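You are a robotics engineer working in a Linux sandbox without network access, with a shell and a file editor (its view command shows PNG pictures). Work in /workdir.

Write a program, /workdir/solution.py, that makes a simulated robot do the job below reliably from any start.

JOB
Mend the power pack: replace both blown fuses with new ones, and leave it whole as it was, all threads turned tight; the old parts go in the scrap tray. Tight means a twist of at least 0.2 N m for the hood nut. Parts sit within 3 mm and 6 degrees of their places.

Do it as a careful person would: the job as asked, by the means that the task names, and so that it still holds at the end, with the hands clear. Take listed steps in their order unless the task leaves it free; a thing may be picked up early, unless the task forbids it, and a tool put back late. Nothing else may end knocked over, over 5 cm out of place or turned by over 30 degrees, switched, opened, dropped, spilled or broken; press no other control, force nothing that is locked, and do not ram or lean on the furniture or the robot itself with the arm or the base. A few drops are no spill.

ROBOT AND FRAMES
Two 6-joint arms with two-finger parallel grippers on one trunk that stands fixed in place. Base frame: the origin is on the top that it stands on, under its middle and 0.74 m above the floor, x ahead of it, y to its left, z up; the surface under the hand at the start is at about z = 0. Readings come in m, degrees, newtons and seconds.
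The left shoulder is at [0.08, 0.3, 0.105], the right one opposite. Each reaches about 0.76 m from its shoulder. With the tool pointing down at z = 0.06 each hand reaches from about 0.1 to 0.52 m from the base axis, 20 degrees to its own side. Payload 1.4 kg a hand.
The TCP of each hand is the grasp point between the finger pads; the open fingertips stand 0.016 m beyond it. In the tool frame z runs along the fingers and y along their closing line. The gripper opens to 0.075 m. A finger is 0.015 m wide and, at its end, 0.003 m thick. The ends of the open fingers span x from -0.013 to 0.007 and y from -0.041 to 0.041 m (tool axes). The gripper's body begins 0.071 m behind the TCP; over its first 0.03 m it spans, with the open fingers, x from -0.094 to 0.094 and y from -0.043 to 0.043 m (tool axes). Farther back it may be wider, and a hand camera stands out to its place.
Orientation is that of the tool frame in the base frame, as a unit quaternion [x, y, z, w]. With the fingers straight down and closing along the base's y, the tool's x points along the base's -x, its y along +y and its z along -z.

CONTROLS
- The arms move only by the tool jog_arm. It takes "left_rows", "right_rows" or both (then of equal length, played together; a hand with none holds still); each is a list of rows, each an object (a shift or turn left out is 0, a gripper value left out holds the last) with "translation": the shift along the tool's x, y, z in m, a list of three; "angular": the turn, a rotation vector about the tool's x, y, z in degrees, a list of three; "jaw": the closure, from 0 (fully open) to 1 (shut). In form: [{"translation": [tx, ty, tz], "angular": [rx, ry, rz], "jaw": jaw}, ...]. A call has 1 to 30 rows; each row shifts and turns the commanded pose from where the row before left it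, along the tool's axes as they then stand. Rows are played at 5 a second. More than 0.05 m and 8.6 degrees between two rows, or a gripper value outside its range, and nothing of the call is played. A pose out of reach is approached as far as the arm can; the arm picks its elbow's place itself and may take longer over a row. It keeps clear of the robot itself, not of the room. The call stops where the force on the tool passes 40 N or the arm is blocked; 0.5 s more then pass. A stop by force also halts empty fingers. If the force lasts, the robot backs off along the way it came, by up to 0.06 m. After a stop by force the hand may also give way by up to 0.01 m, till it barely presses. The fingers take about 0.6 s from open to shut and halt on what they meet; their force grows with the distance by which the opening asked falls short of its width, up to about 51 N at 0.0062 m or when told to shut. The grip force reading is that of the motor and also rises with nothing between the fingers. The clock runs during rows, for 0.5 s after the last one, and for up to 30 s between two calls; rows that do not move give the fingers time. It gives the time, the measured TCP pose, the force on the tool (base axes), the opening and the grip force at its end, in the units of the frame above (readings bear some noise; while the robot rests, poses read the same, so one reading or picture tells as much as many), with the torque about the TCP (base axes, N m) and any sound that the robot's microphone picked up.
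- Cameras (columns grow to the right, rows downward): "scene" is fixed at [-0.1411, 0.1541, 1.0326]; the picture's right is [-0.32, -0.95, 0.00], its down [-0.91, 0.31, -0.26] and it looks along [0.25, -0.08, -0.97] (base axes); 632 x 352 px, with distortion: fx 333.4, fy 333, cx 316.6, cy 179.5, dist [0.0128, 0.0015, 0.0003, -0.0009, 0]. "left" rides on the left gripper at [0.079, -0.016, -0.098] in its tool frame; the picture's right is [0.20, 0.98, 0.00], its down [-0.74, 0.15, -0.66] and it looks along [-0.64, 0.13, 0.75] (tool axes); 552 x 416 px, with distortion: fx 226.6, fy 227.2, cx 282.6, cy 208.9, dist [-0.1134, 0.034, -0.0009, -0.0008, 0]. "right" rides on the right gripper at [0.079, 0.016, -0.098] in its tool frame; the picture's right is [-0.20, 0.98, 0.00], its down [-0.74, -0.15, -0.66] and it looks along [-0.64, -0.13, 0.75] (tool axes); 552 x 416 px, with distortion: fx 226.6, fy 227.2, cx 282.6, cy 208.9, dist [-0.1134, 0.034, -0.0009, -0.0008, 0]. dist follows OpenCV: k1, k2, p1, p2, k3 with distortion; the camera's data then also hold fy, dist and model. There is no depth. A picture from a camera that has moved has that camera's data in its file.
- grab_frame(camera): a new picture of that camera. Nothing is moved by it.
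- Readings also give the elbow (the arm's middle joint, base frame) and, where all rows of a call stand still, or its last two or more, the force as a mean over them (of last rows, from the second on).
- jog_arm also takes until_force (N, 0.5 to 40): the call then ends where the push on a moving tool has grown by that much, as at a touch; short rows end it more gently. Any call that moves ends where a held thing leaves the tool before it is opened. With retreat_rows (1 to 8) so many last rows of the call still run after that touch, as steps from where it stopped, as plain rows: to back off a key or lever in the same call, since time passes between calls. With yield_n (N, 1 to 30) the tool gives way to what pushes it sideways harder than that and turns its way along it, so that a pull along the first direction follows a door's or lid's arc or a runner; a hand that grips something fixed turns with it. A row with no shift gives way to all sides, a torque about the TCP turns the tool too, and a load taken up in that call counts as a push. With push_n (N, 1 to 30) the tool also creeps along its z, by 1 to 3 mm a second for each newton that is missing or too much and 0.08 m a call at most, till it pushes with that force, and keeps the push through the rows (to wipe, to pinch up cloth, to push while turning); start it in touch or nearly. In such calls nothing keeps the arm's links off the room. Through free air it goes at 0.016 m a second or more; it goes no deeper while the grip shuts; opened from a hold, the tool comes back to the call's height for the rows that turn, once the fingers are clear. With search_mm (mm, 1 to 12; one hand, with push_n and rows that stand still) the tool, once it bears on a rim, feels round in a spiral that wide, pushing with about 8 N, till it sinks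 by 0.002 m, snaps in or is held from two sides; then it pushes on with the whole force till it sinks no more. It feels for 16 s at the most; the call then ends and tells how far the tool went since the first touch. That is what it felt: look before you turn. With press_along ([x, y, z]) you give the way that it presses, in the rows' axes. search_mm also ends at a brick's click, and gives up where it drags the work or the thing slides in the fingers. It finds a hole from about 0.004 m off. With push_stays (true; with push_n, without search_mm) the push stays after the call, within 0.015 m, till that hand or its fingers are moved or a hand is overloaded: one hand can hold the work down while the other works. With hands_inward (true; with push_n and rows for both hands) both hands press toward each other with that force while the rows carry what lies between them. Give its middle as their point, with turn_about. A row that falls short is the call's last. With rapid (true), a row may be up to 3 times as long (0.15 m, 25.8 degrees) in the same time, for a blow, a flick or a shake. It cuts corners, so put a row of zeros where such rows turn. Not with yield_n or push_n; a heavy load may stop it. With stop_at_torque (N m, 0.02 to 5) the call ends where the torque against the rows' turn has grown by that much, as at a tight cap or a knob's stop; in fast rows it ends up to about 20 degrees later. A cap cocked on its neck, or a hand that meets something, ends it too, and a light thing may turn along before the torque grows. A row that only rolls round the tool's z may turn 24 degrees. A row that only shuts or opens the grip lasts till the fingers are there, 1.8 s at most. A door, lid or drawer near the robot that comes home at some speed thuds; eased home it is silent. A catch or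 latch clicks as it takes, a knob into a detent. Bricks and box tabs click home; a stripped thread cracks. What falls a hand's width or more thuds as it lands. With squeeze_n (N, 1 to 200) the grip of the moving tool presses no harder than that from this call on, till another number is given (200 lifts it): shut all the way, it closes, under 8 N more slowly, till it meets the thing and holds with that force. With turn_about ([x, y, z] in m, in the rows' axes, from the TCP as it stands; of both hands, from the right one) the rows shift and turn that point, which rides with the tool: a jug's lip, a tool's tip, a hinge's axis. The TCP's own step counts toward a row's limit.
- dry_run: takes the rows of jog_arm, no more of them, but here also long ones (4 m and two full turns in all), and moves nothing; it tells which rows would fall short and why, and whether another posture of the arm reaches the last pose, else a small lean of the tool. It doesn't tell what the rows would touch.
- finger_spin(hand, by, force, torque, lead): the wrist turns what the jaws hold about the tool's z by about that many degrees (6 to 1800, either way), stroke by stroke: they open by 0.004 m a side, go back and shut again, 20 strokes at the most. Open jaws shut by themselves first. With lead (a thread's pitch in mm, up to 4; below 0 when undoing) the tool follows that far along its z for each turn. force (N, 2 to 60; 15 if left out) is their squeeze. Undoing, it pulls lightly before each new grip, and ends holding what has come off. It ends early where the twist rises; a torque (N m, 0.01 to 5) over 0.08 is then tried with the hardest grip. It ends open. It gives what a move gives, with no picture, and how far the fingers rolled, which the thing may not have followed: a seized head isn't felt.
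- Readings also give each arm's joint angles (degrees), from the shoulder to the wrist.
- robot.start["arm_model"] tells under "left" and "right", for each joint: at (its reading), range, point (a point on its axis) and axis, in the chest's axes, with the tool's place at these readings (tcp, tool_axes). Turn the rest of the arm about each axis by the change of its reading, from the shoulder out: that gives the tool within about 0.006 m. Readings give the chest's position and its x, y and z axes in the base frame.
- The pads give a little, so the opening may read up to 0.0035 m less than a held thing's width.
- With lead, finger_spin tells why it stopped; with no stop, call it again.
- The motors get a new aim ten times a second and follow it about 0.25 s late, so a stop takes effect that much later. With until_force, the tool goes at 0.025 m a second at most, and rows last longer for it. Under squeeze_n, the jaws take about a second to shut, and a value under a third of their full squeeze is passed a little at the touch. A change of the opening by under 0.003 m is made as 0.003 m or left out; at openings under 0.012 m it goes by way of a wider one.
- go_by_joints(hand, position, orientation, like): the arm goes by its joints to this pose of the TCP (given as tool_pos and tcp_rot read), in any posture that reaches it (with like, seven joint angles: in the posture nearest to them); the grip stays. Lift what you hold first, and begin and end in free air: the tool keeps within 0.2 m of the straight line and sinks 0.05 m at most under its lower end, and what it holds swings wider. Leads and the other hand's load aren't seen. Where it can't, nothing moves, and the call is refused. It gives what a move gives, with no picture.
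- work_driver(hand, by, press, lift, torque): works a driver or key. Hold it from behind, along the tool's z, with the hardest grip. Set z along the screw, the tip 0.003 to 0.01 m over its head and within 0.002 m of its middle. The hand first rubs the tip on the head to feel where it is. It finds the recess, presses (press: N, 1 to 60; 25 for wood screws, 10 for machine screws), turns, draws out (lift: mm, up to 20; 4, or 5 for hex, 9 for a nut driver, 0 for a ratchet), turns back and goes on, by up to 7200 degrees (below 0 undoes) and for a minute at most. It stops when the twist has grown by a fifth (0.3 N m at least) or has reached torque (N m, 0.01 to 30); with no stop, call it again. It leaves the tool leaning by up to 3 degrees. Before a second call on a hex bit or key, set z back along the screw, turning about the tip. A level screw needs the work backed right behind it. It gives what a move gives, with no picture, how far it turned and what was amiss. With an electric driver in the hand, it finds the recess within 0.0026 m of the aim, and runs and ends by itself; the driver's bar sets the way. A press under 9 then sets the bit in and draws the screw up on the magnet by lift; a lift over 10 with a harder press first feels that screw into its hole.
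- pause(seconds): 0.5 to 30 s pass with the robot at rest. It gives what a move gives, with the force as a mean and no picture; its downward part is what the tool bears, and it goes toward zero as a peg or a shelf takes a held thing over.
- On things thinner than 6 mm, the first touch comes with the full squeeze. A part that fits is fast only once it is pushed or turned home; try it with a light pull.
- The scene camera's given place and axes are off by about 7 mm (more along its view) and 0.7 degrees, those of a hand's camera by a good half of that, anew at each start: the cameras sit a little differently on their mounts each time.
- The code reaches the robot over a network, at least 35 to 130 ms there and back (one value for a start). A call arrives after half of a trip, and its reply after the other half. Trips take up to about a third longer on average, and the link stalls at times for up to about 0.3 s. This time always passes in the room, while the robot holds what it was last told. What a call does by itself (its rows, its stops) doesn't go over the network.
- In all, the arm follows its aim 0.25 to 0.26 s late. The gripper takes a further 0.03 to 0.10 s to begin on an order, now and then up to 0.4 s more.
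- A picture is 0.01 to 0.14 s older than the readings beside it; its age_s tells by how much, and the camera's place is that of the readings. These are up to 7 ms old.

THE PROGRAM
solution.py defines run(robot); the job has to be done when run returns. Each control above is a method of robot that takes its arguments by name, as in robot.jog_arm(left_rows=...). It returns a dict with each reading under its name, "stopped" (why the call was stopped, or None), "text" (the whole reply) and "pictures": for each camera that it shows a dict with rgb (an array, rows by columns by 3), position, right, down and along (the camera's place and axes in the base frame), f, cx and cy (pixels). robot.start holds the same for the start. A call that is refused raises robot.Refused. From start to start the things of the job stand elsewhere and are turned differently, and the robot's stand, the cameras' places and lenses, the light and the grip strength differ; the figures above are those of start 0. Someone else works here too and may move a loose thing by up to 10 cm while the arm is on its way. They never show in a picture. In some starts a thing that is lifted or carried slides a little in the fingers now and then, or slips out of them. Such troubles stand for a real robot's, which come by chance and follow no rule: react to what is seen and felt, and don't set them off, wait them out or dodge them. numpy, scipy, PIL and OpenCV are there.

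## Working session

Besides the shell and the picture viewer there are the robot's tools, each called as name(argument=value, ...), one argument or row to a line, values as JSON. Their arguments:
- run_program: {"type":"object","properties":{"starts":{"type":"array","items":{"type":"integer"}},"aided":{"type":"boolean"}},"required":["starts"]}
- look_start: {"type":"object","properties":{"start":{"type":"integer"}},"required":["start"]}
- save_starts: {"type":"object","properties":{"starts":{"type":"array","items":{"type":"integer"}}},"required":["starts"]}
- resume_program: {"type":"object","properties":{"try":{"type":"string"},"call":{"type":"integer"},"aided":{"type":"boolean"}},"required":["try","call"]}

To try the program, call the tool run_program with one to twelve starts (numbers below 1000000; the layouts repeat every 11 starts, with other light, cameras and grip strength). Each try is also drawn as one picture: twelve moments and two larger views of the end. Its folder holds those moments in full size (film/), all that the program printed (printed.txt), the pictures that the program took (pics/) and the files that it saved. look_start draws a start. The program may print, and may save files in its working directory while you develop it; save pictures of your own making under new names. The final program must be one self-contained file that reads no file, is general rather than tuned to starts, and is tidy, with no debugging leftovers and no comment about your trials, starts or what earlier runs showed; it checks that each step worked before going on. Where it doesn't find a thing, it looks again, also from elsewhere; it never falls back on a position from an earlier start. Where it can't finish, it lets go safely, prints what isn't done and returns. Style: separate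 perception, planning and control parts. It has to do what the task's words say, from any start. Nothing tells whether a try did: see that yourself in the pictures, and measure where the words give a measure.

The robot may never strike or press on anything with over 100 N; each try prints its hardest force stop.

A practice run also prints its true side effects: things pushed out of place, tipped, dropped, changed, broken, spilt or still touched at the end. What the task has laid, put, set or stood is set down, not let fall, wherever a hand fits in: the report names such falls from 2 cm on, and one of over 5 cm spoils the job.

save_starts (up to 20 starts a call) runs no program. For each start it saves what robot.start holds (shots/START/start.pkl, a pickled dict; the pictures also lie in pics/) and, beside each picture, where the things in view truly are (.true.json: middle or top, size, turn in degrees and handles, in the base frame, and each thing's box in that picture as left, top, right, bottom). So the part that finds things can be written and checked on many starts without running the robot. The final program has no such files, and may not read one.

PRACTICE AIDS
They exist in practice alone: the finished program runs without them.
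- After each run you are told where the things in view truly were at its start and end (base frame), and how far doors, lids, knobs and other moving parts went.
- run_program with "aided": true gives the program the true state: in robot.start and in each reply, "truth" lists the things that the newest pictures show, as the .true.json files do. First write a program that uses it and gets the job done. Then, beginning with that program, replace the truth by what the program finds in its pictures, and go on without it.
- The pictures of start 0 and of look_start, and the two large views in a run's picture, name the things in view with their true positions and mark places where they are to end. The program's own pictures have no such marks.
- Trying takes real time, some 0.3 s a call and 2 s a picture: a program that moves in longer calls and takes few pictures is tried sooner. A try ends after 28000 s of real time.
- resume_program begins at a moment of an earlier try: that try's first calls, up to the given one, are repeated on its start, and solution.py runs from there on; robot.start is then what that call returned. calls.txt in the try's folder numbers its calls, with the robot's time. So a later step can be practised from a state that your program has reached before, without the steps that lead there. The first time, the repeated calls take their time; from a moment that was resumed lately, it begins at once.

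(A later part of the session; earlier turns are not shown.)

```bash
cd /workdir/src; cat p3_planning.py
```

```text
# ======================================================================================
# Planning: which grasp to take, where to set things down and which way to go
# ======================================================================================

TRAVEL_HEIGHTS = (0.11, 0.15, 0.175, 0.2, 0.24)
JOINT_SLACK = 4.0
ROOM = 0.02  # the distance that a way should keep from everything


@functools.cache
def hand_points(opening):
    """Points over the hand, in the tool frame."""
    outlines = [finger_outline(z, opening) for z in (FINGERTIP, 0.006, -0.004, -0.014, -0.025, -0.035, -0.05)]
    finger = np.vstack([np.vstack([outline, (outline + np.roll(outline, 1, 0)) / 2]) for outline in outlines])
    half = opening / 2 + 0.02
    return np.vstack([finger, finger * [1, -1, 1],
                      lattice((-0.094, -half, -0.055), (0.007, half, -0.055), 0.013),  # the fingers' slides
                      lattice((-0.094, -0.043, -0.071), (0.007, 0.043, -0.071), 0.015),  # the body
                      lattice((0.07, -0.03, -0.122), (0.097, 0.03, -0.095), 0.03),  # the camera
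                      lattice((-0.07, -0.025, -0.22), (-0.018, 0.025, -0.1), 0.052)])  # the wrist


def underside(thing):
    """Points over the underside of a thing, in its own frame."""
    to_box, half = boxes_of(Thing(thing.kind))[0]
    return apply(inverse(to_box), lattice(-half, half * [1, 1, -1], 0.013))


WRIST_MOTOR = lattice((0.04, -0.025, -0.025), (0.1, 0.025, 0.025), 0.06)
UPPER_ARM_RADIUS, TRUNK_MARGIN = 0.048, 0.006


def rooms_at(kinematics, poses, points, obstacles):
    """For each tool pose, the hand's distance from each obstacle and from each part of the robot itself."""
    def hand(joints):
        shoulders, elbows, wrists, tools = zip(*map(kinematics.skeleton, joints))
        cloud = [np.vstack([apply(tool, points), apply(wrist, WRIST_MOTOR)]) for tool, wrist in zip(tools, wrists)]
        return np.array(cloud), np.array(shoulders)[:, None], np.array(elbows)[:, None]

    true = np.array([kinematics.joints(pose) for pose in poses])
    cloud = hand(true)[0]
    rooms = [*distances_to(cloud, obstacles), *(distance_to_rod(cloud, *rod) - TRUNK_MARGIN for rod in TRUNK)]
    # The robot guards itself by its readings. Those are known exactly, so a third of the room will do.
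    cloud, shoulders, elbows = hand(true - kinematics.offsets)
    rooms += [3 * distance_to_rod(cloud, *rod) for rod in (*TRUNK, (shoulders, elbows, UPPER_ARM_RADIUS))]
    return np.min(rooms, axis=2).T


def within_reach(kinematics, pose):
    """The pose with the fingers leant outward by as little as the joints need, or None."""
    across = heading(kinematics.bearing(pose) - 90)
    leant = (turned(pose, lean * across) for lean in range(0, 41, 4))
    return next((candidate for candidate in leant if kinematics.slack(candidate) >= JOINT_SLACK), None)


def joint_line(kinematics, first, last, step=0.03):
    """Poses from just after one set of joint angles up to another, along which all joints move evenly."""
    count = 1 + int(np.abs(last - first).max() / 10)
    while True:
        poses = [kinematics.forward(q) for q in np.linspace(first, last, count + 1)]
        longest = max(max(distance_between(a, b) / step, angle_between(a, b) / 7.7) for a, b in zip(poses, poses[1:]))
        if longest <= 1:
            return poses[1:]
        count = int(count * longest) + 1


class WayFinder:
    """Finds ways for a hand that keep `room` from each obstacle, or as much as it has at the start or the goal."""

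    JOINT_WEIGHTS = np.array([2, 2, 2, 1, 1, 0.7])
    chance = np.random.default_rng(0)

    def __init__(self, kinematics, start, goal, points, obstacles, room):
        self.kinematics, self.start, self.goal = kinematics, start, goal
        self.rooms = functools.partial(rooms_at, kinematics, points=points, obstacles=obstacles)
        self.needed = np.minimum(room, self.rooms([start, goal]).min(0) - 0.001)
        self.step = 0.01 + room

    def ways(self):
        """The plain ways first, then detours."""
        yield from (way for way in self.plain_ways() if self.free_part(way) == len(way))
        while way := self.detour():
            yield way

    def line(self, first, last):
        return joint_line(self.kinematics, first, last, self.step)

    def free_part(self, poses):
        """How many of these poses have room before the first that hasn't."""
        for first in range(0, len(poses), 8):
            tight = (self.rooms(poses[first:first + 8]) < self.needed).any(1)
            if tight.any():
                return first + tight.argmax()
        return len(poses)

    def lifted(self, pose, height):
        return pose if pose[2, 3] >= height else within_reach(self.kinematics, shifted(pose, (height - pose[2, 3]) * Z))

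    def plain_ways(self):
        """Ways up, across and down."""
        kinematics, start, goal = self.kinematics, self.start, self.goal
        lowest = min(start[2, 3], goal[2, 3])
        for height in [lowest] + [height for height in TRAVEL_HEIGHTS if height > lowest + 0.005]:
            first, last = self.lifted(start, height), self.lifted(goal, height)
            if first is not None and last is not None:
                yield ((straight_line(start, first, self.step) if first is not start else [])
                       + self.line(kinematics.joints(first), kinematics.joints(last))
                       + (straight_line(last, goal, self.step) if last is not goal else []))

    def random_posture(self):
        kinematics, ends = self.kinematics, (self.start, self.goal)
        bearings = sorted(map(kinematics.bearing, ends))
        radius = max(0.26, *map(kinematics.radius, ends))
        height = min(TRAVEL_HEIGHTS[0], *(end[2, 3] for end in ends))
        low, high = (0.13, bearings[0] - 15, height, -110), (radius, bearings[1] + 15, TRAVEL_HEIGHTS[-1], 110)
        while True:
            out, bearing, up, spin = self.chance.uniform(low, high)
            pose = within_reach(kinematics, pointing_down(kinematics.polar(out, bearing, up), bearing + spin))
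            if pose is not None:
                return kinematics.joints(pose)

    def grow(self, tree, target):
        """Extends a tree, a list of chains of postures from its root, toward a posture as far as there is room."""
        tips = np.array([chain[-1] for chain in tree])
        chain = tree[np.linalg.norm((tips - target) * self.JOINT_WEIGHTS, axis=1).argmin()]
        poses = self.line(chain[-1], target)
        postures = np.linspace(chain[-1], target, len(poses) + 1)[1:1 + self.free_part(poses)]
        tree += [chain + [posture] for posture in postures[::-2]]
        return chain + list(postures[-1:])

    def detour(self):
        """Grows a tree from either end till the two meet. None if they don't."""
        ends = (self.start, self.goal)
        trees = [[[self.kinematics.joints(end)]] for end in ends]
        for (tree, end), height in itertools.product(zip(trees, ends), TRAVEL_HEIGHTS):
            if (above := self.lifted(end, height)) is not None:
                self.grow(tree, self.kinematics.joints(above))
        for leading in [0, 1] * 90:
            chains = {leading: self.grow(trees[leading], self.random_posture())}
            chains[1 - leading] = self.grow(trees[1 - leading], chains[leading][-1])
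            if np.allclose(chains[0][-1], chains[1][-1]):
                return self.shortened(chains[0] + chains[1][-2::-1])
        return None

    def shortened(self, postures):
        """The way through these postures, leaving out those that can be passed by."""
        way = []
        while len(postures) > 1:
            for index in range(len(postures) - 1, 0, -1):
                line = self.line(postures[0], postures[index])
                if index == 1 or self.free_part(line) == len(line):
                    break
            postures, way = postures[index:], way + line
        return way


def backed_off(kinematics, tool, distance):
    """The pose this far back along the fingers."""
    return within_reach(kinematics, tool @ frame(-distance * Z))


def room_to_work(kinematics, tool, points, obstacles):
    """The room that the hand has at a pose and on the last of its way there; -1 if it is out of reach."""
    if kinematics.slack(tool) < JOINT_SLACK + 2:
        return -1.0
    approach = [tool] + [backed_off(kinematics, tool, distance) for distance in (0.025, 0.05)]
    return -1.0 if any(pose is None for pose in approach) else rooms_at(kinematics, approach, points, obstacles).min()


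HOOD_LEAN = 16  # without it the wrist couldn't lift the hood clear of the studs
HOOD_GRIP_HEIGHT = HANDLE_TOP - 0.005
TURNING_LEANS = (-30, 45)  # as far as the table lets the hand lean; a nut tips the rest of a quarter turn by itself


@dataclass(frozen=True)
class Grasp:
    """How the hand stands to a thing: turned about the vertical, leant about the jaws' line and rolled across it."""
    width: float  # of the thing between the pads
    gap: float  # beside each open finger
    yaw: float
    lean: float = 0.0
    roll: float = 0.0
    offset: float = 0.0  # of the fingers from the thing's middle, away from the hand's camera

    @property
    def opening(self):
        return self.width + 2 * self.gap

    @property
    def standoff(self):
        """How much higher than planned the hand stops when its lower fingertip meets the surface."""
        return (self.opening / 2 + 0.0025) * np.sin(np.radians(abs(self.roll)))

    def tool(self, thing):
        """The tool's pose for this grasp of the thing where it is."""
        yaw = yaw_of(thing.pose) + self.yaw
        rotation = turn(yaw * Z) @ turn(self.roll * X) @ turn(-self.lean * Y) @ FINGERS_DOWN
        if thing.kind == "hood":
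            return frame(apply(thing.pose, HOOD_GRIP_HEIGHT * Z), rotation) @ frame(0.004 * X)
        along_pads = -0.001 + 0.007 * np.sin(np.radians(self.lean))
        between_pads = np.array([along_pads, 0, FINGERTIP - HEIGHT_AT_REST[thing.kind]])
        return frame(thing.pose[:3, 3] + self.offset * heading(yaw) - rotation @ between_pads, rotation)

    def hold(self, thing, tool):
        """The thing's pose in the tool frame once the fingers have shut on it and squared it up."""
        seen = inverse(tool) @ thing.pose
        pitch = np.degrees(np.arctan2(-seen[0, 2], -seen[2, 2]))
        yaw = 90 * round(self.yaw / 90)
        spin = 0 if thing.kind in FLAT_NUTS else -(yaw % 180) if thing.kind in FUSES else 180 - yaw
        return frame(seen[:3, 3] * [1, 0, 1], turn(pitch * Y) @ turn(180 * X) @ turn(spin * Z))

    def is_square(self, kind):
        """Whether the thing can be mounted straight from this grasp, or a nut that lies wrong be turned."""
        if kind == "hood":
            return self.lean == HOOD_LEAN and self.yaw == 0
        if kind in NUTS[1:]:
            return self.lean == TURNING_LEANS[0] and (kind in FLAT_NUTS or self.yaw == 0)
        return self.lean == self.offset == 0 and (kind == "nut" or self.yaw % 180 == 0 and abs(self.roll) <= 10)


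HOOD_GRASP = Grasp(HANDLE_WIDTH, 0.012, 0, HOOD_LEAN)
REGRASP_COST = 20  # of a grasp after which the thing has to be set down and taken again


def grasp_choices(kind):
    leans, rolls = (0, 10, -10, 20, -20, 30, -30, 40), (0, 10, -10, 20, -20)
    if kind == "hood":
        return [replace(HOOD_GRASP, yaw=yaw, lean=lean * HOOD_LEAN) for yaw in (0, 180) for lean in (-1, 0, 1, 2)]
    if kind in FLAT_NUTS:
        return [Grasp(2 * NUT_RADIUS, 0.008, yaw, lean) for yaw in range(0, 360, 20) for lean in leans]
    if kind == "nut on edge":
        return [Grasp(NUT_HEIGHT if yaw % 180 else 2 * NUT_RADIUS, 0.008, yaw, lean)
                for yaw in range(0, 360, 90) for lean in leans]
    ways = [(0.007, 0, 0), (0.004, 0, 0), (0.008, 18, 0), (0.008, -18, 0)]
    ways += [(0.006, 0, offset) for offset in (-0.014, -0.007, 0.007, 0.014)]
    across = [Grasp(2 * FUSE_RADIUS, gap, flip + askew, lean, roll, offset)
              for flip in (0, 180) for lean in leans for roll in rolls for gap, askew, offset in ways]
    return across + [Grasp(FUSE_LENGTH, 0.005, yaw, lean, 0, offset)
                     for yaw in (90, 270) for lean in (*leans, 45) for offset in (0, 0.003, 0.0055, -0.0055, -0.008)]


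def is_screened(thing, tool, obstacles):
    """Whether an obstacle hides a thing from the camera of a hand that comes down to this pose."""
    sight = np.linspace(thing.pose[:3, 3], apply(tool, CAMERA - 0.03 * Z), 16)
    return distance_to(sight[2:], obstacles).min() < 0.004


def grasp_cost(kinematics, thing, grasp, obstacles):
    """How poor a grasp is. Places aren't known exactly, so one that seems to graze something is a last resort."""
    tool = grasp.tool(thing)
    room = room_to_work(kinematics, tool, hand_points(grasp.opening), obstacles)
    if room < -0.004:
        return np.inf
    q, radius = kinematics.joints(tool), kinematics.radius(tool)
    askew = 0 if thing.kind in FLAT_NUTS else abs(wrapped(grasp.yaw, 90))
    cramped = 60 * max(0.0, 1 - room / 0.012) + 1e4 * max(0.0, 0.001 - room) + 5e3 * max(0.0, 0.007 - grasp.gap)
    crooked = 0.3 * abs(grasp.lean) + 0.7 * abs(grasp.roll) + 0.6 * askew + 1e3 * abs(grasp.offset)
    strained = 0.05 * abs(q[5]) + 2 * max(0.0, q[2] - 146) + 800 * max(0.0, radius - 0.26) ** 2
    blind = thing.kind != "hood" and is_screened(thing, tool, obstacles)
    return cramped + crooked + strained + 40 * blind + REGRASP_COST * (not grasp.is_square(thing.kind))


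def plan_grasps(world, thing, arms):
    """The possible ways to take a loose thing, as (cost, kinematics, grasp)."""
    obstacles = world.obstacles(without=[thing], floor=thing.pose[2, 3] - HEIGHT_AT_REST[thing.kind])
    plans = [(grasp_cost(kinematics, thing, grasp, obstacles), kinematics, grasp)
             for kinematics in arms for grasp in grasp_choices(thing.kind)]
    return [plan for plan in plans if plan[0] < np.inf]


def facing(kinematics, pose):
    """The pose, or the same turned half round, whichever has its x toward the arm's foot."""
    return aligned(pose, level((0, 0, 0), kinematics.bearing(pose) + 180))


def plan_set_downs(world, kinematics, thing, hold, opening, places):
    """Tool poses that put the held thing at one of these (cost, pose) places, the best first."""
    points, obstacles = hand_points(opening), world.obstacles(without=[thing])
    ranked = []
    for cost, place in places:
        tool = place @ inverse(hold)
        tool = shifted(tool, -min(0.0, apply(tool, points)[:, 2].min() - place[2, 3] + HEIGHT_AT_REST[thing.kind]) * Z)
        room = room_to_work(kinematics, tool, points, obstacles)
        if room > 0:
            ranked.append((cost + 60 * max(0.0, 1 - room / ROOM) + 0.1 * abs(kinematics.joints(tool)[5]), tool))
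    return [tool for _, tool in sorted(ranked, key=itemgetter(0))]


def table_places(world, thing, giver, taker, keep_free=()):
    """Places on the table where the giver can put a thing and the taker can grasp it squarely, as (cost, pose)."""
    spots = lattice((-0.06, -0.56, HEIGHT_AT_REST[thing.kind]), (0.4, 0.4, HEIGHT_AT_REST[thing.kind]), 0.02)
    radii = np.array([np.linalg.norm((spots - kinematics.base)[:, :2], axis=1) for kinematics in {giver, taker}])
    near = (radii.max(0) < 0.4) & (radii.min(0) > 0.14)
    spots = spots[near]
    way, *off_used = [np.linalg.norm((spots - pose[:3, 3])[:, :2], axis=1) for pose in (thing.pose, *thing.spots)]
    costs = 2000 * ((radii[:, near] - 0.21) ** 2).sum(0) + 50 * way + 40 * sum(off < 0.05 for off in off_used)
    obstacles, places = world.obstacles(without=[thing]) + list(keep_free), []
    for yaw in range(0, 360, 30):
        footprints = spots[:, None] + apply(level((0, 0, 0), yaw), underside(thing))
        inland = (TABLE_HALF - np.abs(footprints - TABLE_MIDDLE[:3, 3])[..., :2]).min(-1)
        clear = np.min([distance_to(footprints, obstacles), distance_to_rod(footprints, *TRUNK[0]), inland], (0, 2))
        bare = np.minimum(world.table.bare_around(footprints).min(1), clear)
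        crowding = 100 * np.maximum(1 - bare / 0.08, 0) ** 2 + 150 * (bare < 0.01)
        free = clear > 0.01
        places += [(cost, level(spot, yaw)) for cost, spot in zip((costs + crowding)[free], spots[free])]
    square = [grasp for grasp in grasp_choices(thing.kind) if grasp.is_square(thing.kind) and not grasp.roll]
    good = ((cost, pose) for cost, pose in sorted(places, key=itemgetter(0))
            if any(grasp_cost(taker, Thing(thing.kind, pose), grasp, obstacles) < REGRASP_COST for grasp in square))
    return list(itertools.islice(good, 240))


def tray_places(world, thing):
    """Places in the tray for a blown fuse, as (cost, pose)."""
    obstacles, places = world.obstacles(without=[thing]), []
    for x, yaw in itertools.product((-0.022, 0, 0.022), range(0, 360, 30)):
        pose = world.tray @ level((x, 0, TRAY_FLOOR + FUSE_RADIUS), yaw)
        clear = distance_to(apply(pose, FUSE_SHAPE[0]), obstacles).min()
        if clear > 0.004:
            places.append((10 * (x == 0) + 40 * max(0.0, 1 - clear / ROOM), pose))  # leaving room for the other one
    return places


def yaw_over_stud(kinematics, pack, stud):
    """A yaw of the hand askew to the pack, at which its camera sees the hood's slots past the fingers."""
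    bearing = kinematics.bearing(stud)
    return bearing + wrapped(yaw_of(pack) + 45 - bearing, 90)


def feeling_round(*circles):
    """Level shifts at which to feel for a hole: none at first, then round circles given as (radius, count)."""
    return [np.zeros(3)] + [radius * heading(360 * i / count) for radius, count in circles for i in range(count)]


def stroke_range(kinematics, nut):
    """The lowest and the highest yaw to which the hand can turn about a nut at this point."""
    middle = kinematics.bearing(frame(nut))

    def fits(yaw):
        return kinematics.slack(pointing_down(nut + 0.015 * Z, yaw)) > JOINT_SLACK

    def swing(side):
        return next((by for by in range(0, 120, 5) if not fits(middle + side * (by + 10))), 120)

    return middle - swing(-1), middle + swing(1)


# ---- where to look from --------------------------------------------------------------

LOOKOUT_HEIGHT = 0.16
HOME = (-15, 0.2, 0)  # the bearing toward the other arm, the radius and the hand's spin
TOUR = [HOME, (30, 0.21, 0), (105, 0.18, -65), (70, 0.21, 0), (70, 0.21, 90)]


def station(kinematics, bearing, radius, spin):
    position = kinematics.polar(radius, -kinematics.sign * bearing, LOOKOUT_HEIGHT)
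    return within_reach(kinematics, pointing_down(position, -kinematics.sign * (bearing + spin)))


def pack_lookouts(kinematics, pack):
    """Poses over the nearer half of the pack that differ as much as they can."""
    stud = min((apply(pack, stud) for stud in STUDS), key=lambda point: np.linalg.norm(point - kinematics.base))
    for share, spin in ((0.5, 65), (1, 0), (0.5, -65)):
        at = levelled(shifted(pack, share * (stud - pack[:3, 3])), LOOKOUT_HEIGHT)
        yield within_reach(kinematics, pointing_down(at[:3, 3], kinematics.bearing(at) - kinematics.sign * spin))


def lookouts(arms, near):
    """(kinematics, pose) pairs from which to search the table, beginning near a pose."""
    rings = [(bearing, 0.19) for bearing in range(-60, 136, 32)] + [(bearing, 0.29) for bearing in range(36, 111, 24)]
    pairs = [(kinematics, station(kinematics, bearing, radius, spin))
             for kinematics in arms for bearing, radius in rings for spin in (0, -75, 75)]
    pairs = [(kinematics, pose) for kinematics, pose in pairs if pose is not None]
    chosen = []
    while pairs:  # a pose like one that was used already comes later
        costs = [apart(pose, near) + 0.1 * sum(apart(pose, used) < 0.03 for _, used in chosen)
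                 + 0.05 * (bool(chosen) and kinematics is not chosen[-1][0]) for kinematics, pose in pairs]
        chosen.append(pairs.pop(int(np.argmin(costs))))
        yield chosen[-1]
```

```bash
cd /workdir/src; cat p4_control.py
```

```text
# ======================================================================================
# Control: one arm, moved in true poses
# ======================================================================================

FULL_OPENING = 0.075
MOST_ROWS = 30


class Trouble(Exception):
    """A step has not worked out."""


class Arm:
    """`read` is the tool's pose as the motors tell it, and `aim` the pose that they are told to hold."""

    def __init__(self, robot, side):
        self.robot, self.side = robot, side
        self.kinematics = Kinematics(side)
        self.held = self.hold = None  # the thing in the fingers and its pose in the tool frame
        self.is_square = False  # whether it can be mounted from this hold
        self.is_shut = False
        self.sounds = []
        self.take(robot.start)
        self.aim = self.read
        picture = robot.start["pictures"][side]
        self.mount = calibrate_mount(picture, self.opening, inverse(self.read) @ stated_camera_pose(picture))
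        self.tint = camera_tint(picture, self.opening, self.mount)

    @property
    def pose(self):
        return self.kinematics.true_pose(self.read)

    def take(self, reply):
        self.read = frame(reply[f"{self.side}_tool_pos"], Rotation.from_quat(reply[f"{self.side}_tcp_rot"]).as_matrix())
        self.opening = reply[f"{self.side}_grip_width"]
        self.sounds.append(str(reply.get("heard", "")))
        if self.held is not None:
            self.held.pose = self.pose @ self.hold

    def look(self):
        view = View(self.robot.grab_frame(camera=self.side)["pictures"][self.side], self.pose @ self.mount, self.tint)
        view.block(apply(self.pose, corners) for corners in hand_parts(self.opening))
        return view

    def aim_for(self, goal):
        """The pose that the motors read when the tool truly is at the goal."""
        if goal is None or self.kinematics.slack(goal) < -20:
            raise Trouble(f"the {self.side} hand doesn't reach that far")
        return self.kinematics.read_pose(goal)

    def rows(self, aims):
        steps = (inverse(last) @ aim for last, aim in zip([self.aim] + aims, aims))
        return [{"translation": step[:3, 3].tolist(), "angular": turn_between(np.eye(4), step).tolist()}
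                for step in steps]

    def play(self, aims, opening=None, **options):
        """Sends the motors through these aims. Returns whether that went to its end."""
        for first in range(0, len(aims), MOST_ROWS):
            part = aims[first:first + MOST_ROWS]
            rows = self.rows(part)
            if opening is not None:
                rows[0]["jaw"], self.is_shut = 1 - opening / FULL_OPENING, opening == 0
            reply = self.robot.jog_arm(**{f"{self.side}_rows": rows}, **options)
            self.take(reply)
            self.aim = self.read if reply["stopped"] else part[-1]
            if self.held is not None and "left the tool" in str(reply["stopped"]):
                lost = self.held
                lost.place = self.held = None
                raise Trouble(f"the {lost.kind} slipped out of the fingers")
            if reply["stopped"]:
                return False
        return True

    def relax(self):
        """With nothing pressing on the tool, the aim can be no farther from it than the joints' friction allows."""
        shift = np.clip(self.aim[:3, 3] - self.read[:3, 3], -0.0015, 0.0015)
        self.aim = turned(shifted(self.read, shift), np.clip(turn_between(self.read, self.aim), -0.3, 0.3))

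    def press(self, goal, step=0.004, turn_step=7.0, **options):
        """Aims along a straight line, whatever is in the way. Returns whether nothing stopped the move."""
        return self.play(straight_line(self.aim, self.aim_for(goal), step, turn_step), **options)

    def move(self, goal, step=0.015, **options):
        """Goes along a straight line through free air."""
        if not self.press(goal, step, **options):
            raise Trouble(f"the {self.side} hand met something")
        self.relax()

    def settle(self, goal, tolerance=0.0007):
        """Corrects the aim till the tool has come to the goal."""
        wanted = self.aim_for(goal)
        for _ in range(5):
            self.relax()
            shift, rotation = wanted[:3, 3] - self.read[:3, 3], turn_between(self.read, wanted)
            if np.abs(shift * [1, 1, 0.6]).max() < tolerance and np.abs(rotation).max() < 0.5:
                break
            self.play(straight_line(self.aim, turned(shifted(self.aim, 0.8 * shift), 0.7 * rotation), 0.015))
        self.relax()

    def reach(self, goal, tolerance=0.0007):
        """Goes a short way, slowly and exactly."""
        self.move(goal, step=0.008)
        self.settle(goal, tolerance)

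    def follows(self, way):
        """How many of these poses the robot can follow without meeting itself."""
        picked = range(len(way) - 1, -1, -(len(way) // MOST_ROWS + 1))[::-1]
        rows = self.rows([self.kinematics.read_pose(way[index]) for index in picked])
        short = re.search(r"fall short\D*(\d+)", self.robot.dry_run(**{f"{self.side}_rows": rows})["text"])
        return len(way) if short is None else picked[int(short.group(1)) - 1]

    def go(self, goal, world, opening=None, then=()):
        """Travels to the goal clear of all that is known, if there is a way and it can go on through `then`."""
        points = hand_points(max(self.opening, opening or 0))
        if self.held is not None:
            points = np.vstack([points, apply(self.hold, underside(self.held))])
        obstacles = [TABLE] + world.obstacles(without=[self.held])
        for room in (ROOM, ROOM / 2, ROOM / 5):
            for way in itertools.islice(WayFinder(self.kinematics, self.pose, goal, points, obstacles, room).ways(), 5):
                followed = self.follows(way + list(then))
                if followed == len(way) + len(then):
                    if not self.play([self.kinematics.read_pose(pose) for pose in way], opening):
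                        raise Trouble(f"the {self.side} hand was stopped on its way")
                    self.relax()
                    return True
                if followed >= len(way) or distance_between(way[followed], goal) < 0.03:
                    return False
        return False

    def leave_start(self):
        """Swings out to the side before drawing back, since something tall may stand right under the hand."""
        kinematics = self.kinematics
        joints, bearing = kinematics.joints(self.pose), min(-kinematics.sign * kinematics.bearing(self.pose), HOME[0])
        self.release(0.02)
        self.play(joint_line(kinematics, joints, np.array([bearing, *joints[1:]])))
        self.move(station(kinematics, bearing, *HOME[1:]), step=0.02)

    def back_off(self, distance):
        goal = backed_off(self.kinematics, self.pose, distance)
        if goal is not None:
            self.move(goal, step=0.01)

    def touch(self, goal):
        """Comes down toward a goal in steps till the tool stops following, and stays there lightly.
        Returns how far above the goal that is."""
        self.press(shifted(goal, 0.003 * Z))
        for depth in (0.002, 0.007, 0.012, 0.017):
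            before = self.pose[2, 3]
            self.press(shifted(goal, -depth * Z))
            if before - self.pose[2, 3] < 0.0022 and self.read[2, 3] - self.aim[2, 3] > 0.004:
                break
        self.stop_pressing()
        return self.pose[2, 3] - goal[2, 3]

    def stop_pressing(self):
        if self.aim is not self.read:
            self.play(straight_line(self.aim, self.read, 0.01))

    def grip(self, squeeze=200):
        """Shuts the fingers and returns how wide the thing between them reads."""
        self.play([self.aim], opening=0.0, squeeze_n=squeeze)
        self.relax()
        return self.opening

    def carry(self, thing, hold, square=True):
        self.held, self.hold, self.is_square = thing, hold, square
        thing.place, thing.pose = "hand", self.pose @ hold

    def release(self, opening, place=None):
        """Opens the fingers; what they held is then at this place."""
        if self.held is not None:
            self.held.place, self.held = place, None
        self.play([self.aim], opening=opening)
        self.relax()

    def heard(self, sound):
        """Whether there was such a sound since this was last asked."""
        sounds, self.sounds = self.sounds, []
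        return any(sound in text for text in sounds)

    def twist(self):
        """How far the tool lags behind its aim about the vertical, which grows with the torque."""
        return turn_between(self.read, self.aim)[2]


def check_width(arm, width, what):
    """The pads give a little, so a thing reads somewhat thinner than it is."""
    if not width - 0.004 < arm.opening < width + 0.0015:
        raise Trouble(f"the fingers didn't shut on the {what}")


class NutWork:
    """Turns a nut on its stud, stroke by stroke. The nut's pose follows the thread."""

    OPENING, SQUEEZE, DEPTH = 0.04, 30, 0.012
    TIGHT_LAG = 2.9  # beyond the lag of free turning; the wrist gives about 7 degrees per N m

    def __init__(self, arm, nut, middle):
        self.arm, self.nut = arm, nut
        self.low, self.high = stroke_range(arm.kinematics, middle)
        self.axis, self.height = middle[:2].copy(), middle[2]
        self.hold = frame(self.DEPTH * Z, turn(180 * X))

    @property
    def yaw(self):
        middle = (self.low + self.high) / 2
        return middle + wrapped(yaw_of(self.arm.pose) - 180 - middle)

    def tool(self, yaw, above=0.0):
        return level((*self.axis, self.height + above), yaw + 180) @ inverse(self.hold)

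    def swing(self, to, above, **options):
        yaws = np.linspace(self.yaw, to, 2 + int(abs(to - self.yaw) / 18))[1:]
        return self.arm.play([self.arm.aim_for(self.tool(yaw, above)) for yaw in yaws], rapid=True, **options)

    def stroke(self, to, above=0.0, **options):
        """Turns the gripped nut. Returns by how many turns, and whether that went to its end."""
        start = self.yaw
        done = self.swing(to, above, **options)
        turns = (self.yaw - start) / 360
        self.height = np.clip(self.height + turns * THREAD_PITCH, NUT_SEATED, NUT_FREE)
        self.nut.pose = level((*self.axis, self.height))
        return abs(turns), done

    def regrip(self, yaw, squeeze):
        self.arm.release(self.OPENING, "pack")
        self.hold = frame(self.DEPTH * Z, turn(180 * X))
        self.swing(yaw, 0.001)
        self.arm.settle(self.tool(yaw, 0.001), tolerance=0.0012)
        self.arm.grip(squeeze)
        check_width(self.arm, 2 * NUT_RADIUS, "nut")

    def comes_up(self):
        """Pulls lightly at the gripped nut."""
        start = self.arm.pose
        self.arm.press(shifted(start, 0.011 * Z))
        if self.arm.pose[2, 3] - start[2, 3] > 0.0055:
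            return True
        self.arm.press(start)
        return False

    def undo(self):
        """Ends with the nut in the fingers, just over the stud."""
        turned_by = 0.0
        while turned_by < 10:
            self.regrip(self.low, self.SQUEEZE)
            turned_by += self.stroke(self.high, 0.001)[0]
            if self.height > NUT_FREE - 0.001 and self.comes_up():
                return self.arm.carry(self.nut, self.hold)
        raise Trouble("the nut doesn't come off")

    def start_thread(self):
        """Sets the held nut over the stud's tip, feeling around for it if it doesn't drop on at once."""
        arm, yaw, stud = self.arm, self.yaw, self.axis
        self.hold = arm.hold
        for aside in feeling_round((0.0013, 6), (0.0026, 12)):
            self.axis = stud + aside[:2]
            arm.settle(self.tool(yaw, 0.009), tolerance=0.0005)
            arm.press(self.tool(yaw, -0.005), step=0.003)
            if arm.pose[2, 3] < self.tool(yaw, 0.0025)[2, 3]:
                self.axis = (stud + self.axis) / 2
                arm.held, self.nut.place = None, "pack"
                return
            arm.move(self.tool(yaw, 0.009))
        raise Trouble("the nut doesn't go onto its stud")

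    def tighten(self, free_lag):
        """Turns the nut on in small steps with the hardest grip. Returns whether that made it tight."""
        self.regrip(self.yaw + 30 * ((self.high - self.yaw) // 30), 200)
        start, most = self.yaw, 0.0
        for step in range(1, 17):
            self.arm.press(self.tool(start - 4 * step))
            most = max(most, -self.arm.twist() - free_lag)
            if most > self.TIGHT_LAG or step > 8 and most < 0.8:
                break
        return most > 0.75 * self.TIGHT_LAG

    def do_up(self):
        """Runs the gripped nut down and tightens it. Returns whether it got as far as its seat."""
        turned_by, lags = 0.0, []
        while turned_by < 9:
            turns, free = self.stroke(self.low, -0.003 if turned_by < 1.5 else -0.0005, stop_at_torque=0.15)
            turned_by += turns
            lag = -self.arm.twist()
            if free and lag < 1.5 + min(lags, default=lag):
                lags.append(lag)
            elif self.tighten(np.median(lags or [0.6])):
                self.arm.release(self.OPENING)
                return self.height < NUT_SEATED + 1.5 * THREAD_PITCH
            self.regrip(self.high, self.SQUEEZE)
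        raise Trouble("the nut doesn't get tight")


class ClipWork:
    """Takes a fuse out of its clips or puts one in. `along` counts toward the hand's camera."""

    OPENING, DIP, PUSH, LEAN = 0.024, -0.001, 0.009, 9
    HOLD = frame((-0.001, 0, FINGERTIP - FUSE_RADIUS), turn(180 * X))

    def __init__(self, arm, seat):
        self.arm, self.seat = arm, facing(arm.kinematics, seat)

    @classmethod
    def suits(cls, hold):
        """Whether the fingers fit between the clips with the fuse held like this."""
        return abs(hold[0, 3] - cls.HOLD[0, 3]) < 0.0019

    def tool(self, along=0.0, up=0.0, lean=0.0, roll=0.0):
        hold = self.HOLD if self.arm.held is None else self.arm.hold
        return self.seat @ frame((along, 0, up), turn(roll * X) @ turn(lean * Y)) @ inverse(hold)

    def rise(self):
        """How far the hand is above where it holds a seated fuse."""
        return self.arm.pose[2, 3] - self.tool()[2, 3]

    def pull(self, fuse):
        arm = self.arm
        arm.move(self.tool(), step=0.005)
        arm.settle(self.tool(), tolerance=0.001)
        arm.grip()
        check_width(arm, 2 * FUSE_RADIUS, fuse.kind)
        hold = frame((inverse(arm.pose) @ self.seat)[:3, 3] * [1, 0, 1], turn(180 * X))
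        for up in (0.028, 0.038, 0.048):
            arm.press(within_reach(arm.kinematics, self.tool(up=up)), step=0.005)
            if self.rise() > up - 0.008:
                check_width(arm, 2 * FUSE_RADIUS, fuse.kind)
                arm.relax()
                return arm.carry(fuse, hold)
        arm.press(self.tool())
        raise Trouble("the fuse doesn't come out")

    def ready(self, along=DIP):
        """The pose from which a held fuse goes in."""
        return self.tool(along, 0.014, self.LEAN)

    def along(self):
        return (inverse(self.seat) @ self.arm.held.pose)[0, 3]

    def lay_on(self, along):
        """Dips the near end onto its clip and rocks it under a push, so that it creeps against the end stop.
        Then lowers the far end. Returns whether both ends have come to lie between the stops."""
        arm = self.arm
        arm.press(self.tool(along, 0.003, self.LEAN), step=0.003)
        dipped = self.rise()
        arm.press(self.tool(self.PUSH, dipped - 0.0005, self.LEAN), step=0.003)
        rocking = (self.tool(self.PUSH, dipped - 0.001, self.LEAN, roll) for roll in (3, 6, 3, 0, -3, -6, -3, 0) * 4)
        arm.play([arm.aim_for(pose) for pose in rocking])
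        if self.along() > 0.0045:
            return False
        arm.press(self.tool(self.PUSH, dipped - 0.005), step=0.003, turn_step=3)
        return self.along() < 0.0045 and self.rise() < dipped + 0.0005

    def push_in(self):
        """Lays the fuse on its clips and presses it home."""
        arm = self.arm
        for along in (self.DIP, self.DIP - 0.002, self.DIP):
            arm.settle(self.ready(along))
            if self.lay_on(along):
                arm.heard("snap")
                for depth in (0.022, 0.032):
                    arm.press(self.tool(0.004, -depth))
                    arm.press(self.tool(0, -0.002), step=0.01)
                    if arm.heard("snap") and self.rise() < 0.004 or self.rise() < 0.001:
                        return
                break
            arm.move(self.ready(self.along()), step=0.005)
        arm.move(self.ready(), step=0.005)
        raise Trouble("the fuse doesn't go into its clips")
```

```bash
cd /workdir/src; sed -n 1,290p p5_job.py
```

```text
# ======================================================================================
# The job
# ======================================================================================

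ATTEMPTS = 8
HOOD_LIFT, HOOD_CARRY = 0.063, 0.085  # to where it is just off the studs, and well clear of them
OBSTRUCTED = 0.0125  # a touch this far above a surface is not the surface
NUT_SEATS = [frame((*stud[:2], NUT_SEATED)) for stud in STUDS]
FUSE_SEATS = [frame(holder) for holder in HOLDERS]


class Job:
    def __init__(self, robot):
        self.robot = robot
        self.arms = [Arm(robot, side) for side in ("left", "right")]
        self.hood = Thing("hood")
        self.nuts, self.blown, self.new = ([Thing(kind), Thing(kind)] for kind in ("nut", "blown fuse", "new fuse"))
        self.world = World(things=[self.hood, *self.nuts, *self.blown, *self.new])
        self.views = []  # of the first look round
        self.tours = 0

    def steps(self):
        """All that is to be done, as (what, how, with which thing)."""
        def twice(what, how, things):
            return [(what.format(which), how, thing) for which, thing in zip(("first", "second"), things)]

        return [("draw the hands back", self.draw_back),
                ("find the pack", self.find_pack),
                ("find the tray and the new fuses", self.map_table),
                *twice("take the {} nut off", self.remove_nut, self.nuts),
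                ("take the hood off", self.open_pack),
                *twice("put the {} blown fuse in the tray", self.scrap_fuse, self.blown),
                *twice("fit the {} new fuse", self.fit_fuse, self.new),
                ("put the hood back", self.fit_hood),
                *twice("screw the {} nut tight", self.fit_nut, self.nuts)]

    def attempt(self, what, how, *things):
        """Does one step, starting it afresh from wherever things are after a trouble. Returns whether it got done."""
        for failures in range(ATTEMPTS):
            try:
                if failures:
                    self.get_clear()
                how(*things)
                return True
            except (Trouble, self.robot.Refused) as trouble:
                print(f"Trying to {what}: {trouble}.")
        return False

    # ---- moving ----------------------------------------------------------------------

    def arm_of(self, kinematics):
        return next(arm for arm in self.arms if arm.kinematics is kinematics)

    def arm_near(self, pose):
        return min(self.arms, key=lambda arm: arm.kinematics.radius(pose))

    def withdraw(self, arm):
        home = station(arm.kinematics, *HOME)
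        if apart(arm.pose, home) > 0.03 and not arm.go(home, self.world):
            raise Trouble(f"the {arm.side} hand finds no way back")

    def try_to_go(self, arm, goal, opening=None, then=()):
        """Takes one hand to a goal, with the other one out of its way. Returns whether there was a way."""
        if goal is None:
            return False
        self.withdraw(next(other for other in self.arms if other is not arm))
        return arm.go(goal, self.world, opening, then)

    def hover(self, arm, tool, height, opening=None):
        """Takes a hand to above a pose on the pack."""
        if not self.try_to_go(arm, within_reach(arm.kinematics, shifted(tool, height * Z)), opening):
            raise Trouble(f"the {arm.side} hand finds no way to the pack")

    def get_clear(self):
        """Lets go of what is mounted and lifts the hands out of where they were at work."""
        for arm in self.arms:
            arm.stop_pressing()
            if arm.is_shut and arm.held is None:
                arm.release(arm.opening + 0.012)
            height = HOOD_GRIP_HEIGHT + HOOD_CARRY if arm.held is self.hood else LOOKOUT_HEIGHT
            rise = min(HOOD_CARRY, height - arm.pose[2, 3])
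            if rise > 0.01:
                arm.move(within_reach(arm.kinematics, shifted(arm.pose, rise * Z)), step=0.008)

    def draw_back(self):
        for arm in self.arms:
            arm.leave_start()

    def finish(self):
        for arm in self.arms:
            if arm.held is not None:
                self.park(arm)
            self.withdraw(arm)

    def let_go(self):
        """Lowers what is still held onto whatever is under it."""
        for arm in self.arms:
            if arm.held is not None:
                above_table = arm.held.pose[2, 3] - HEIGHT_AT_REST[arm.held.kind]
                arm.press(shifted(arm.pose, -(above_table + 0.007) * Z), until_force=6)
                arm.stop_pressing()
                arm.release(arm.opening + 0.012)
                arm.back_off(0.05)

    # ---- looking ---------------------------------------------------------------------

    def find_pack(self):
        """Looks round, finds the pack and measures the joints' offsets on it."""
        shots, sightings = [], []
        aside = (0, 12, -12, 22, -22)[self.tours % 5]
        self.tours += 1
        for arm, (bearing, radius, spin) in itertools.product(self.arms, TOUR):
            if self.try_to_go(arm, station(arm.kinematics, bearing + aside / 2, radius, spin - aside), FULL_OPENING):
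                shots.append((arm, arm.read, arm.look()))
        pack = find_pack([view for _, _, view in shots])
        if pack is None:
            raise Trouble("the pack is not in sight")
        self.note_closed_pack(pack)
        self.note_table([view for _, _, view in shots])
        for arm in reversed(self.arms):
            for pose in pack_lookouts(arm.kinematics, pack):
                if self.try_to_go(arm, pose):
                    shots.append((arm, arm.read, arm.look()))
                    hood = find_hood(shots[-1][2], pack, radius=0.05)
                    if hood is not None:
                        sightings.append((arm.kinematics, arm.read, inverse(hood) @ arm.pose))
            if sum(kinematics is arm.kinematics for kinematics, _, _ in sightings) < 2:
                raise Trouble(f"the {arm.side} camera doesn't make out the hood")
        self.note_closed_pack(calibrate_joints(sightings, pack))
        for arm, read, view in shots:
            view.pose = arm.kinematics.true_pose(read) @ arm.mount
        self.views = [view for _, _, view in shots]

    def note_closed_pack(self, pose):
        """Its front is taken to face the robot till it is open. The hood's x points away from the arm that lifts it."""
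        world = self.world
        world.pack = aligned(pose, level((0, 0, 0), -90))
        world.mount(self.hood, inverse(world.pack) @ facing(self.arm_near(pose).kinematics, pose) @ HALF_TURN)
        for nut, seat in zip(self.nuts, NUT_SEATS):
            world.mount(nut, seat)

    def note_table(self, views):
        world = self.world
        world.leaflet = None
        world.table = TableMap([view.behind(world.screens()) for view in views])
        world.leaflet = world.table.find_leaflet()

    def map_table(self):
        world = self.world
        self.note_table(self.views)
        score, rest = max((find_slab(view.behind(world.screens()), woodenness, REST_HALF, REST_BASE, view.eye, 0.2)
                           for view in self.views), key=itemgetter(0))
        world.rest = rest if score > 0.72 else None
        if not world.sees_tray(self.views):
            self.search(world.pack, "tray", world.sees_tray)
        for fuse in self.new:
            fuse.pose = world.pack
            if not world.sees(fuse, self.views):
                self.search_for(fuse)

    def search(self, near, what, sees):
        """Looks over the table with both hands' cameras, beginning near a pose, till a view shows what is sought."""
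        for kinematics, pose in lookouts([arm.kinematics for arm in self.arms], near):
            arm = self.arm_of(kinematics)
            if self.try_to_go(arm, pose) and sees([arm.look()]):
                return
        raise Trouble(f"the {what} is nowhere to be seen")

    def search_for(self, thing):
        thing.place = None
        self.search(thing.pose, thing.kind, lambda views: self.world.sees(thing, views))

    def look_at_pack(self, arm):
        """A view, and the pack's pose as this arm has it in this posture. The hand stays where it is."""
        world, known, start = self.world, self.world.pack, arm.pose
        for by in (0, 0.015 * Z, 0.02 * (Z + X), 0.02 * (Z - X)):
            if np.any(by):
                arm.move(within_reach(arm.kinematics, shifted(start, by)))
            view = arm.look()
            pose = world.sight_pack(view)
            if pose is None:
                pose = world.sight_pack(view, far=True)
            if pose is not None:
                break
        else:
            self.get_clear()
            self.search(known, "pack", lambda views: world.sight_pack(views[0], far=True) is not None)
            raise Trouble(f"the {arm.side} camera didn't make out the pack")
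        if apart(pose, known) > 0.015:
            raise Trouble("the pack has been moved")
        if np.any(by):
            arm.move(start)
        return view, pose

    def slide_of_held(self, arm, view):
        """Measures where the held thing is in the fingers. Returns by how much that has changed."""
        thing = arm.held
        along_pads = np.abs(arm.hold[0, :3].round())
        if thing.kind == "hood":
            pose = find_hood(view, thing.pose, radius=0.015, turns=4)
            shows = pose is not None
        elif thing.kind == "new fuse" and along_pads[0]:
            pose, shows = fit_rims(view, thing.pose)
        else:
            pose, share = best_fit(view, thing.kind, thing.pose, (*0.003 * along_pads, 0, 0, 0), along_pads)
            shows = share > 0.33
        if not shows:
            return np.inf
        slide = distance_between(pose, thing.pose)
        arm.carry(thing, inverse(arm.pose) @ pose, arm.is_square)
        return slide

    # ---- picking up and setting down -------------------------------------------------

    def approach(self, thing, arms):
        """Takes a hand to just short of a loose thing, for the best grasp that can be reached: if possible with one
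        of these arms, and unlike those that have failed."""
        def cost_of(plan):
            cost, kinematics, grasp = plan
            return cost + 100 * (self.arm_of(kinematics) not in arms) + 8 * thing.tried.count((kinematics, grasp.yaw))

        plans = plan_grasps(self.world, thing, [arm.kinematics for arm in self.arms])
        for _ in range(min(len(plans), 40)):
            plans.sort(key=cost_of)
            _, kinematics, grasp = plans.pop(0)
            thing.tried.append((kinematics, grasp.yaw))
            arm, tool = self.arm_of(kinematics), grasp.tool(thing)
            if self.try_to_go(arm, backed_off(kinematics, tool, 0.05), grasp.opening, then=[tool]):
                return arm, grasp
        thing.place = None
        raise Trouble(f"no hand gets at the {thing.kind}")

    def close_in(self, arm, grasp, thing, tolerance):
        """Comes down on a thing in stages, looking at each. Returns whether it is still where the grasp was planned."""
        planned, kind = thing.pose, thing.kind
        for distance in (0.025, 0.01, None):
            view = arm.look()
            if not self.world.sees(thing, [view], 0.13) and not self.world.hides(view, thing):
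                thing.place = None
                return False
            moved = distance_between(planned, thing.pose) > tolerance or angle_between(planned, thing.pose) > 15
            if moved or thing.kind != kind:
                return False
            if distance is not None:
                arm.reach(grasp.tool(thing) @ frame(-distance * Z))
        return True

    def touch_down(self, arm, grasp, thing):
        """Feels for the surface under a thing, and moves the thing along its line of sight to the height felt."""
        sight = apply(arm.pose, arm.mount[:3, 3]) - thing.pose[:3, 3]
        for again in (False, True, True):
            if again:
                arm.reach(shifted(grasp.tool(thing), (0.01 + grasp.standoff) * Z))
            rise = arm.touch(shifted(grasp.tool(thing), grasp.standoff * Z))
            thing.pose = shifted(thing.pose, sight * rise / sight[2])
            if abs(rise) < 0.003:
                break
        arm.settle(shifted(grasp.tool(thing), grasp.standoff * Z))

    def pick_up(self, thing, arms):
        """Picks up a loose thing, with one of these arms if they can. Returns the arm."""
        for failures in range(ATTEMPTS):
            if thing.place is None:
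                self.search_for(thing)
            if thing.place == "pack":
                raise Trouble(f"the {thing.kind} sits on the pack")
            arm, grasp = self.approach(thing, arms)
            if self.close_in(arm, grasp, thing, 0.006 + 0.003 * failures):
                break
            arm.back_off(0.04)
        else:
            raise Trouble(f"the {thing.kind} isn't where it was seen")
        if thing.kind == "hood":
            arm.move(grasp.tool(thing))
        else:
            self.touch_down(arm, grasp, thing)
            if grasp.roll:  # so that the hand sinks as its lower finger slides in
                arm.press(shifted(arm.pose, -(grasp.standoff + 0.002) * Z))
        self.take_hold(arm, grasp, thing)
        thing.tried.clear()
        arm.back_off(0.04)
        return arm

    def take_hold(self, arm, grasp, thing):
        arm.grip(NutWork.SQUEEZE if thing.kind in NUTS else 200)
        check_width(arm, grasp.width, thing.kind)
        arm.carry(thing, grasp.hold(thing, arm.pose), grasp.is_square(thing.kind))
        self.slide_of_held(arm, arm.look())
        if thing.kind == "new fuse":
            arm.is_square &= ClipWork.suits(arm.hold)
```

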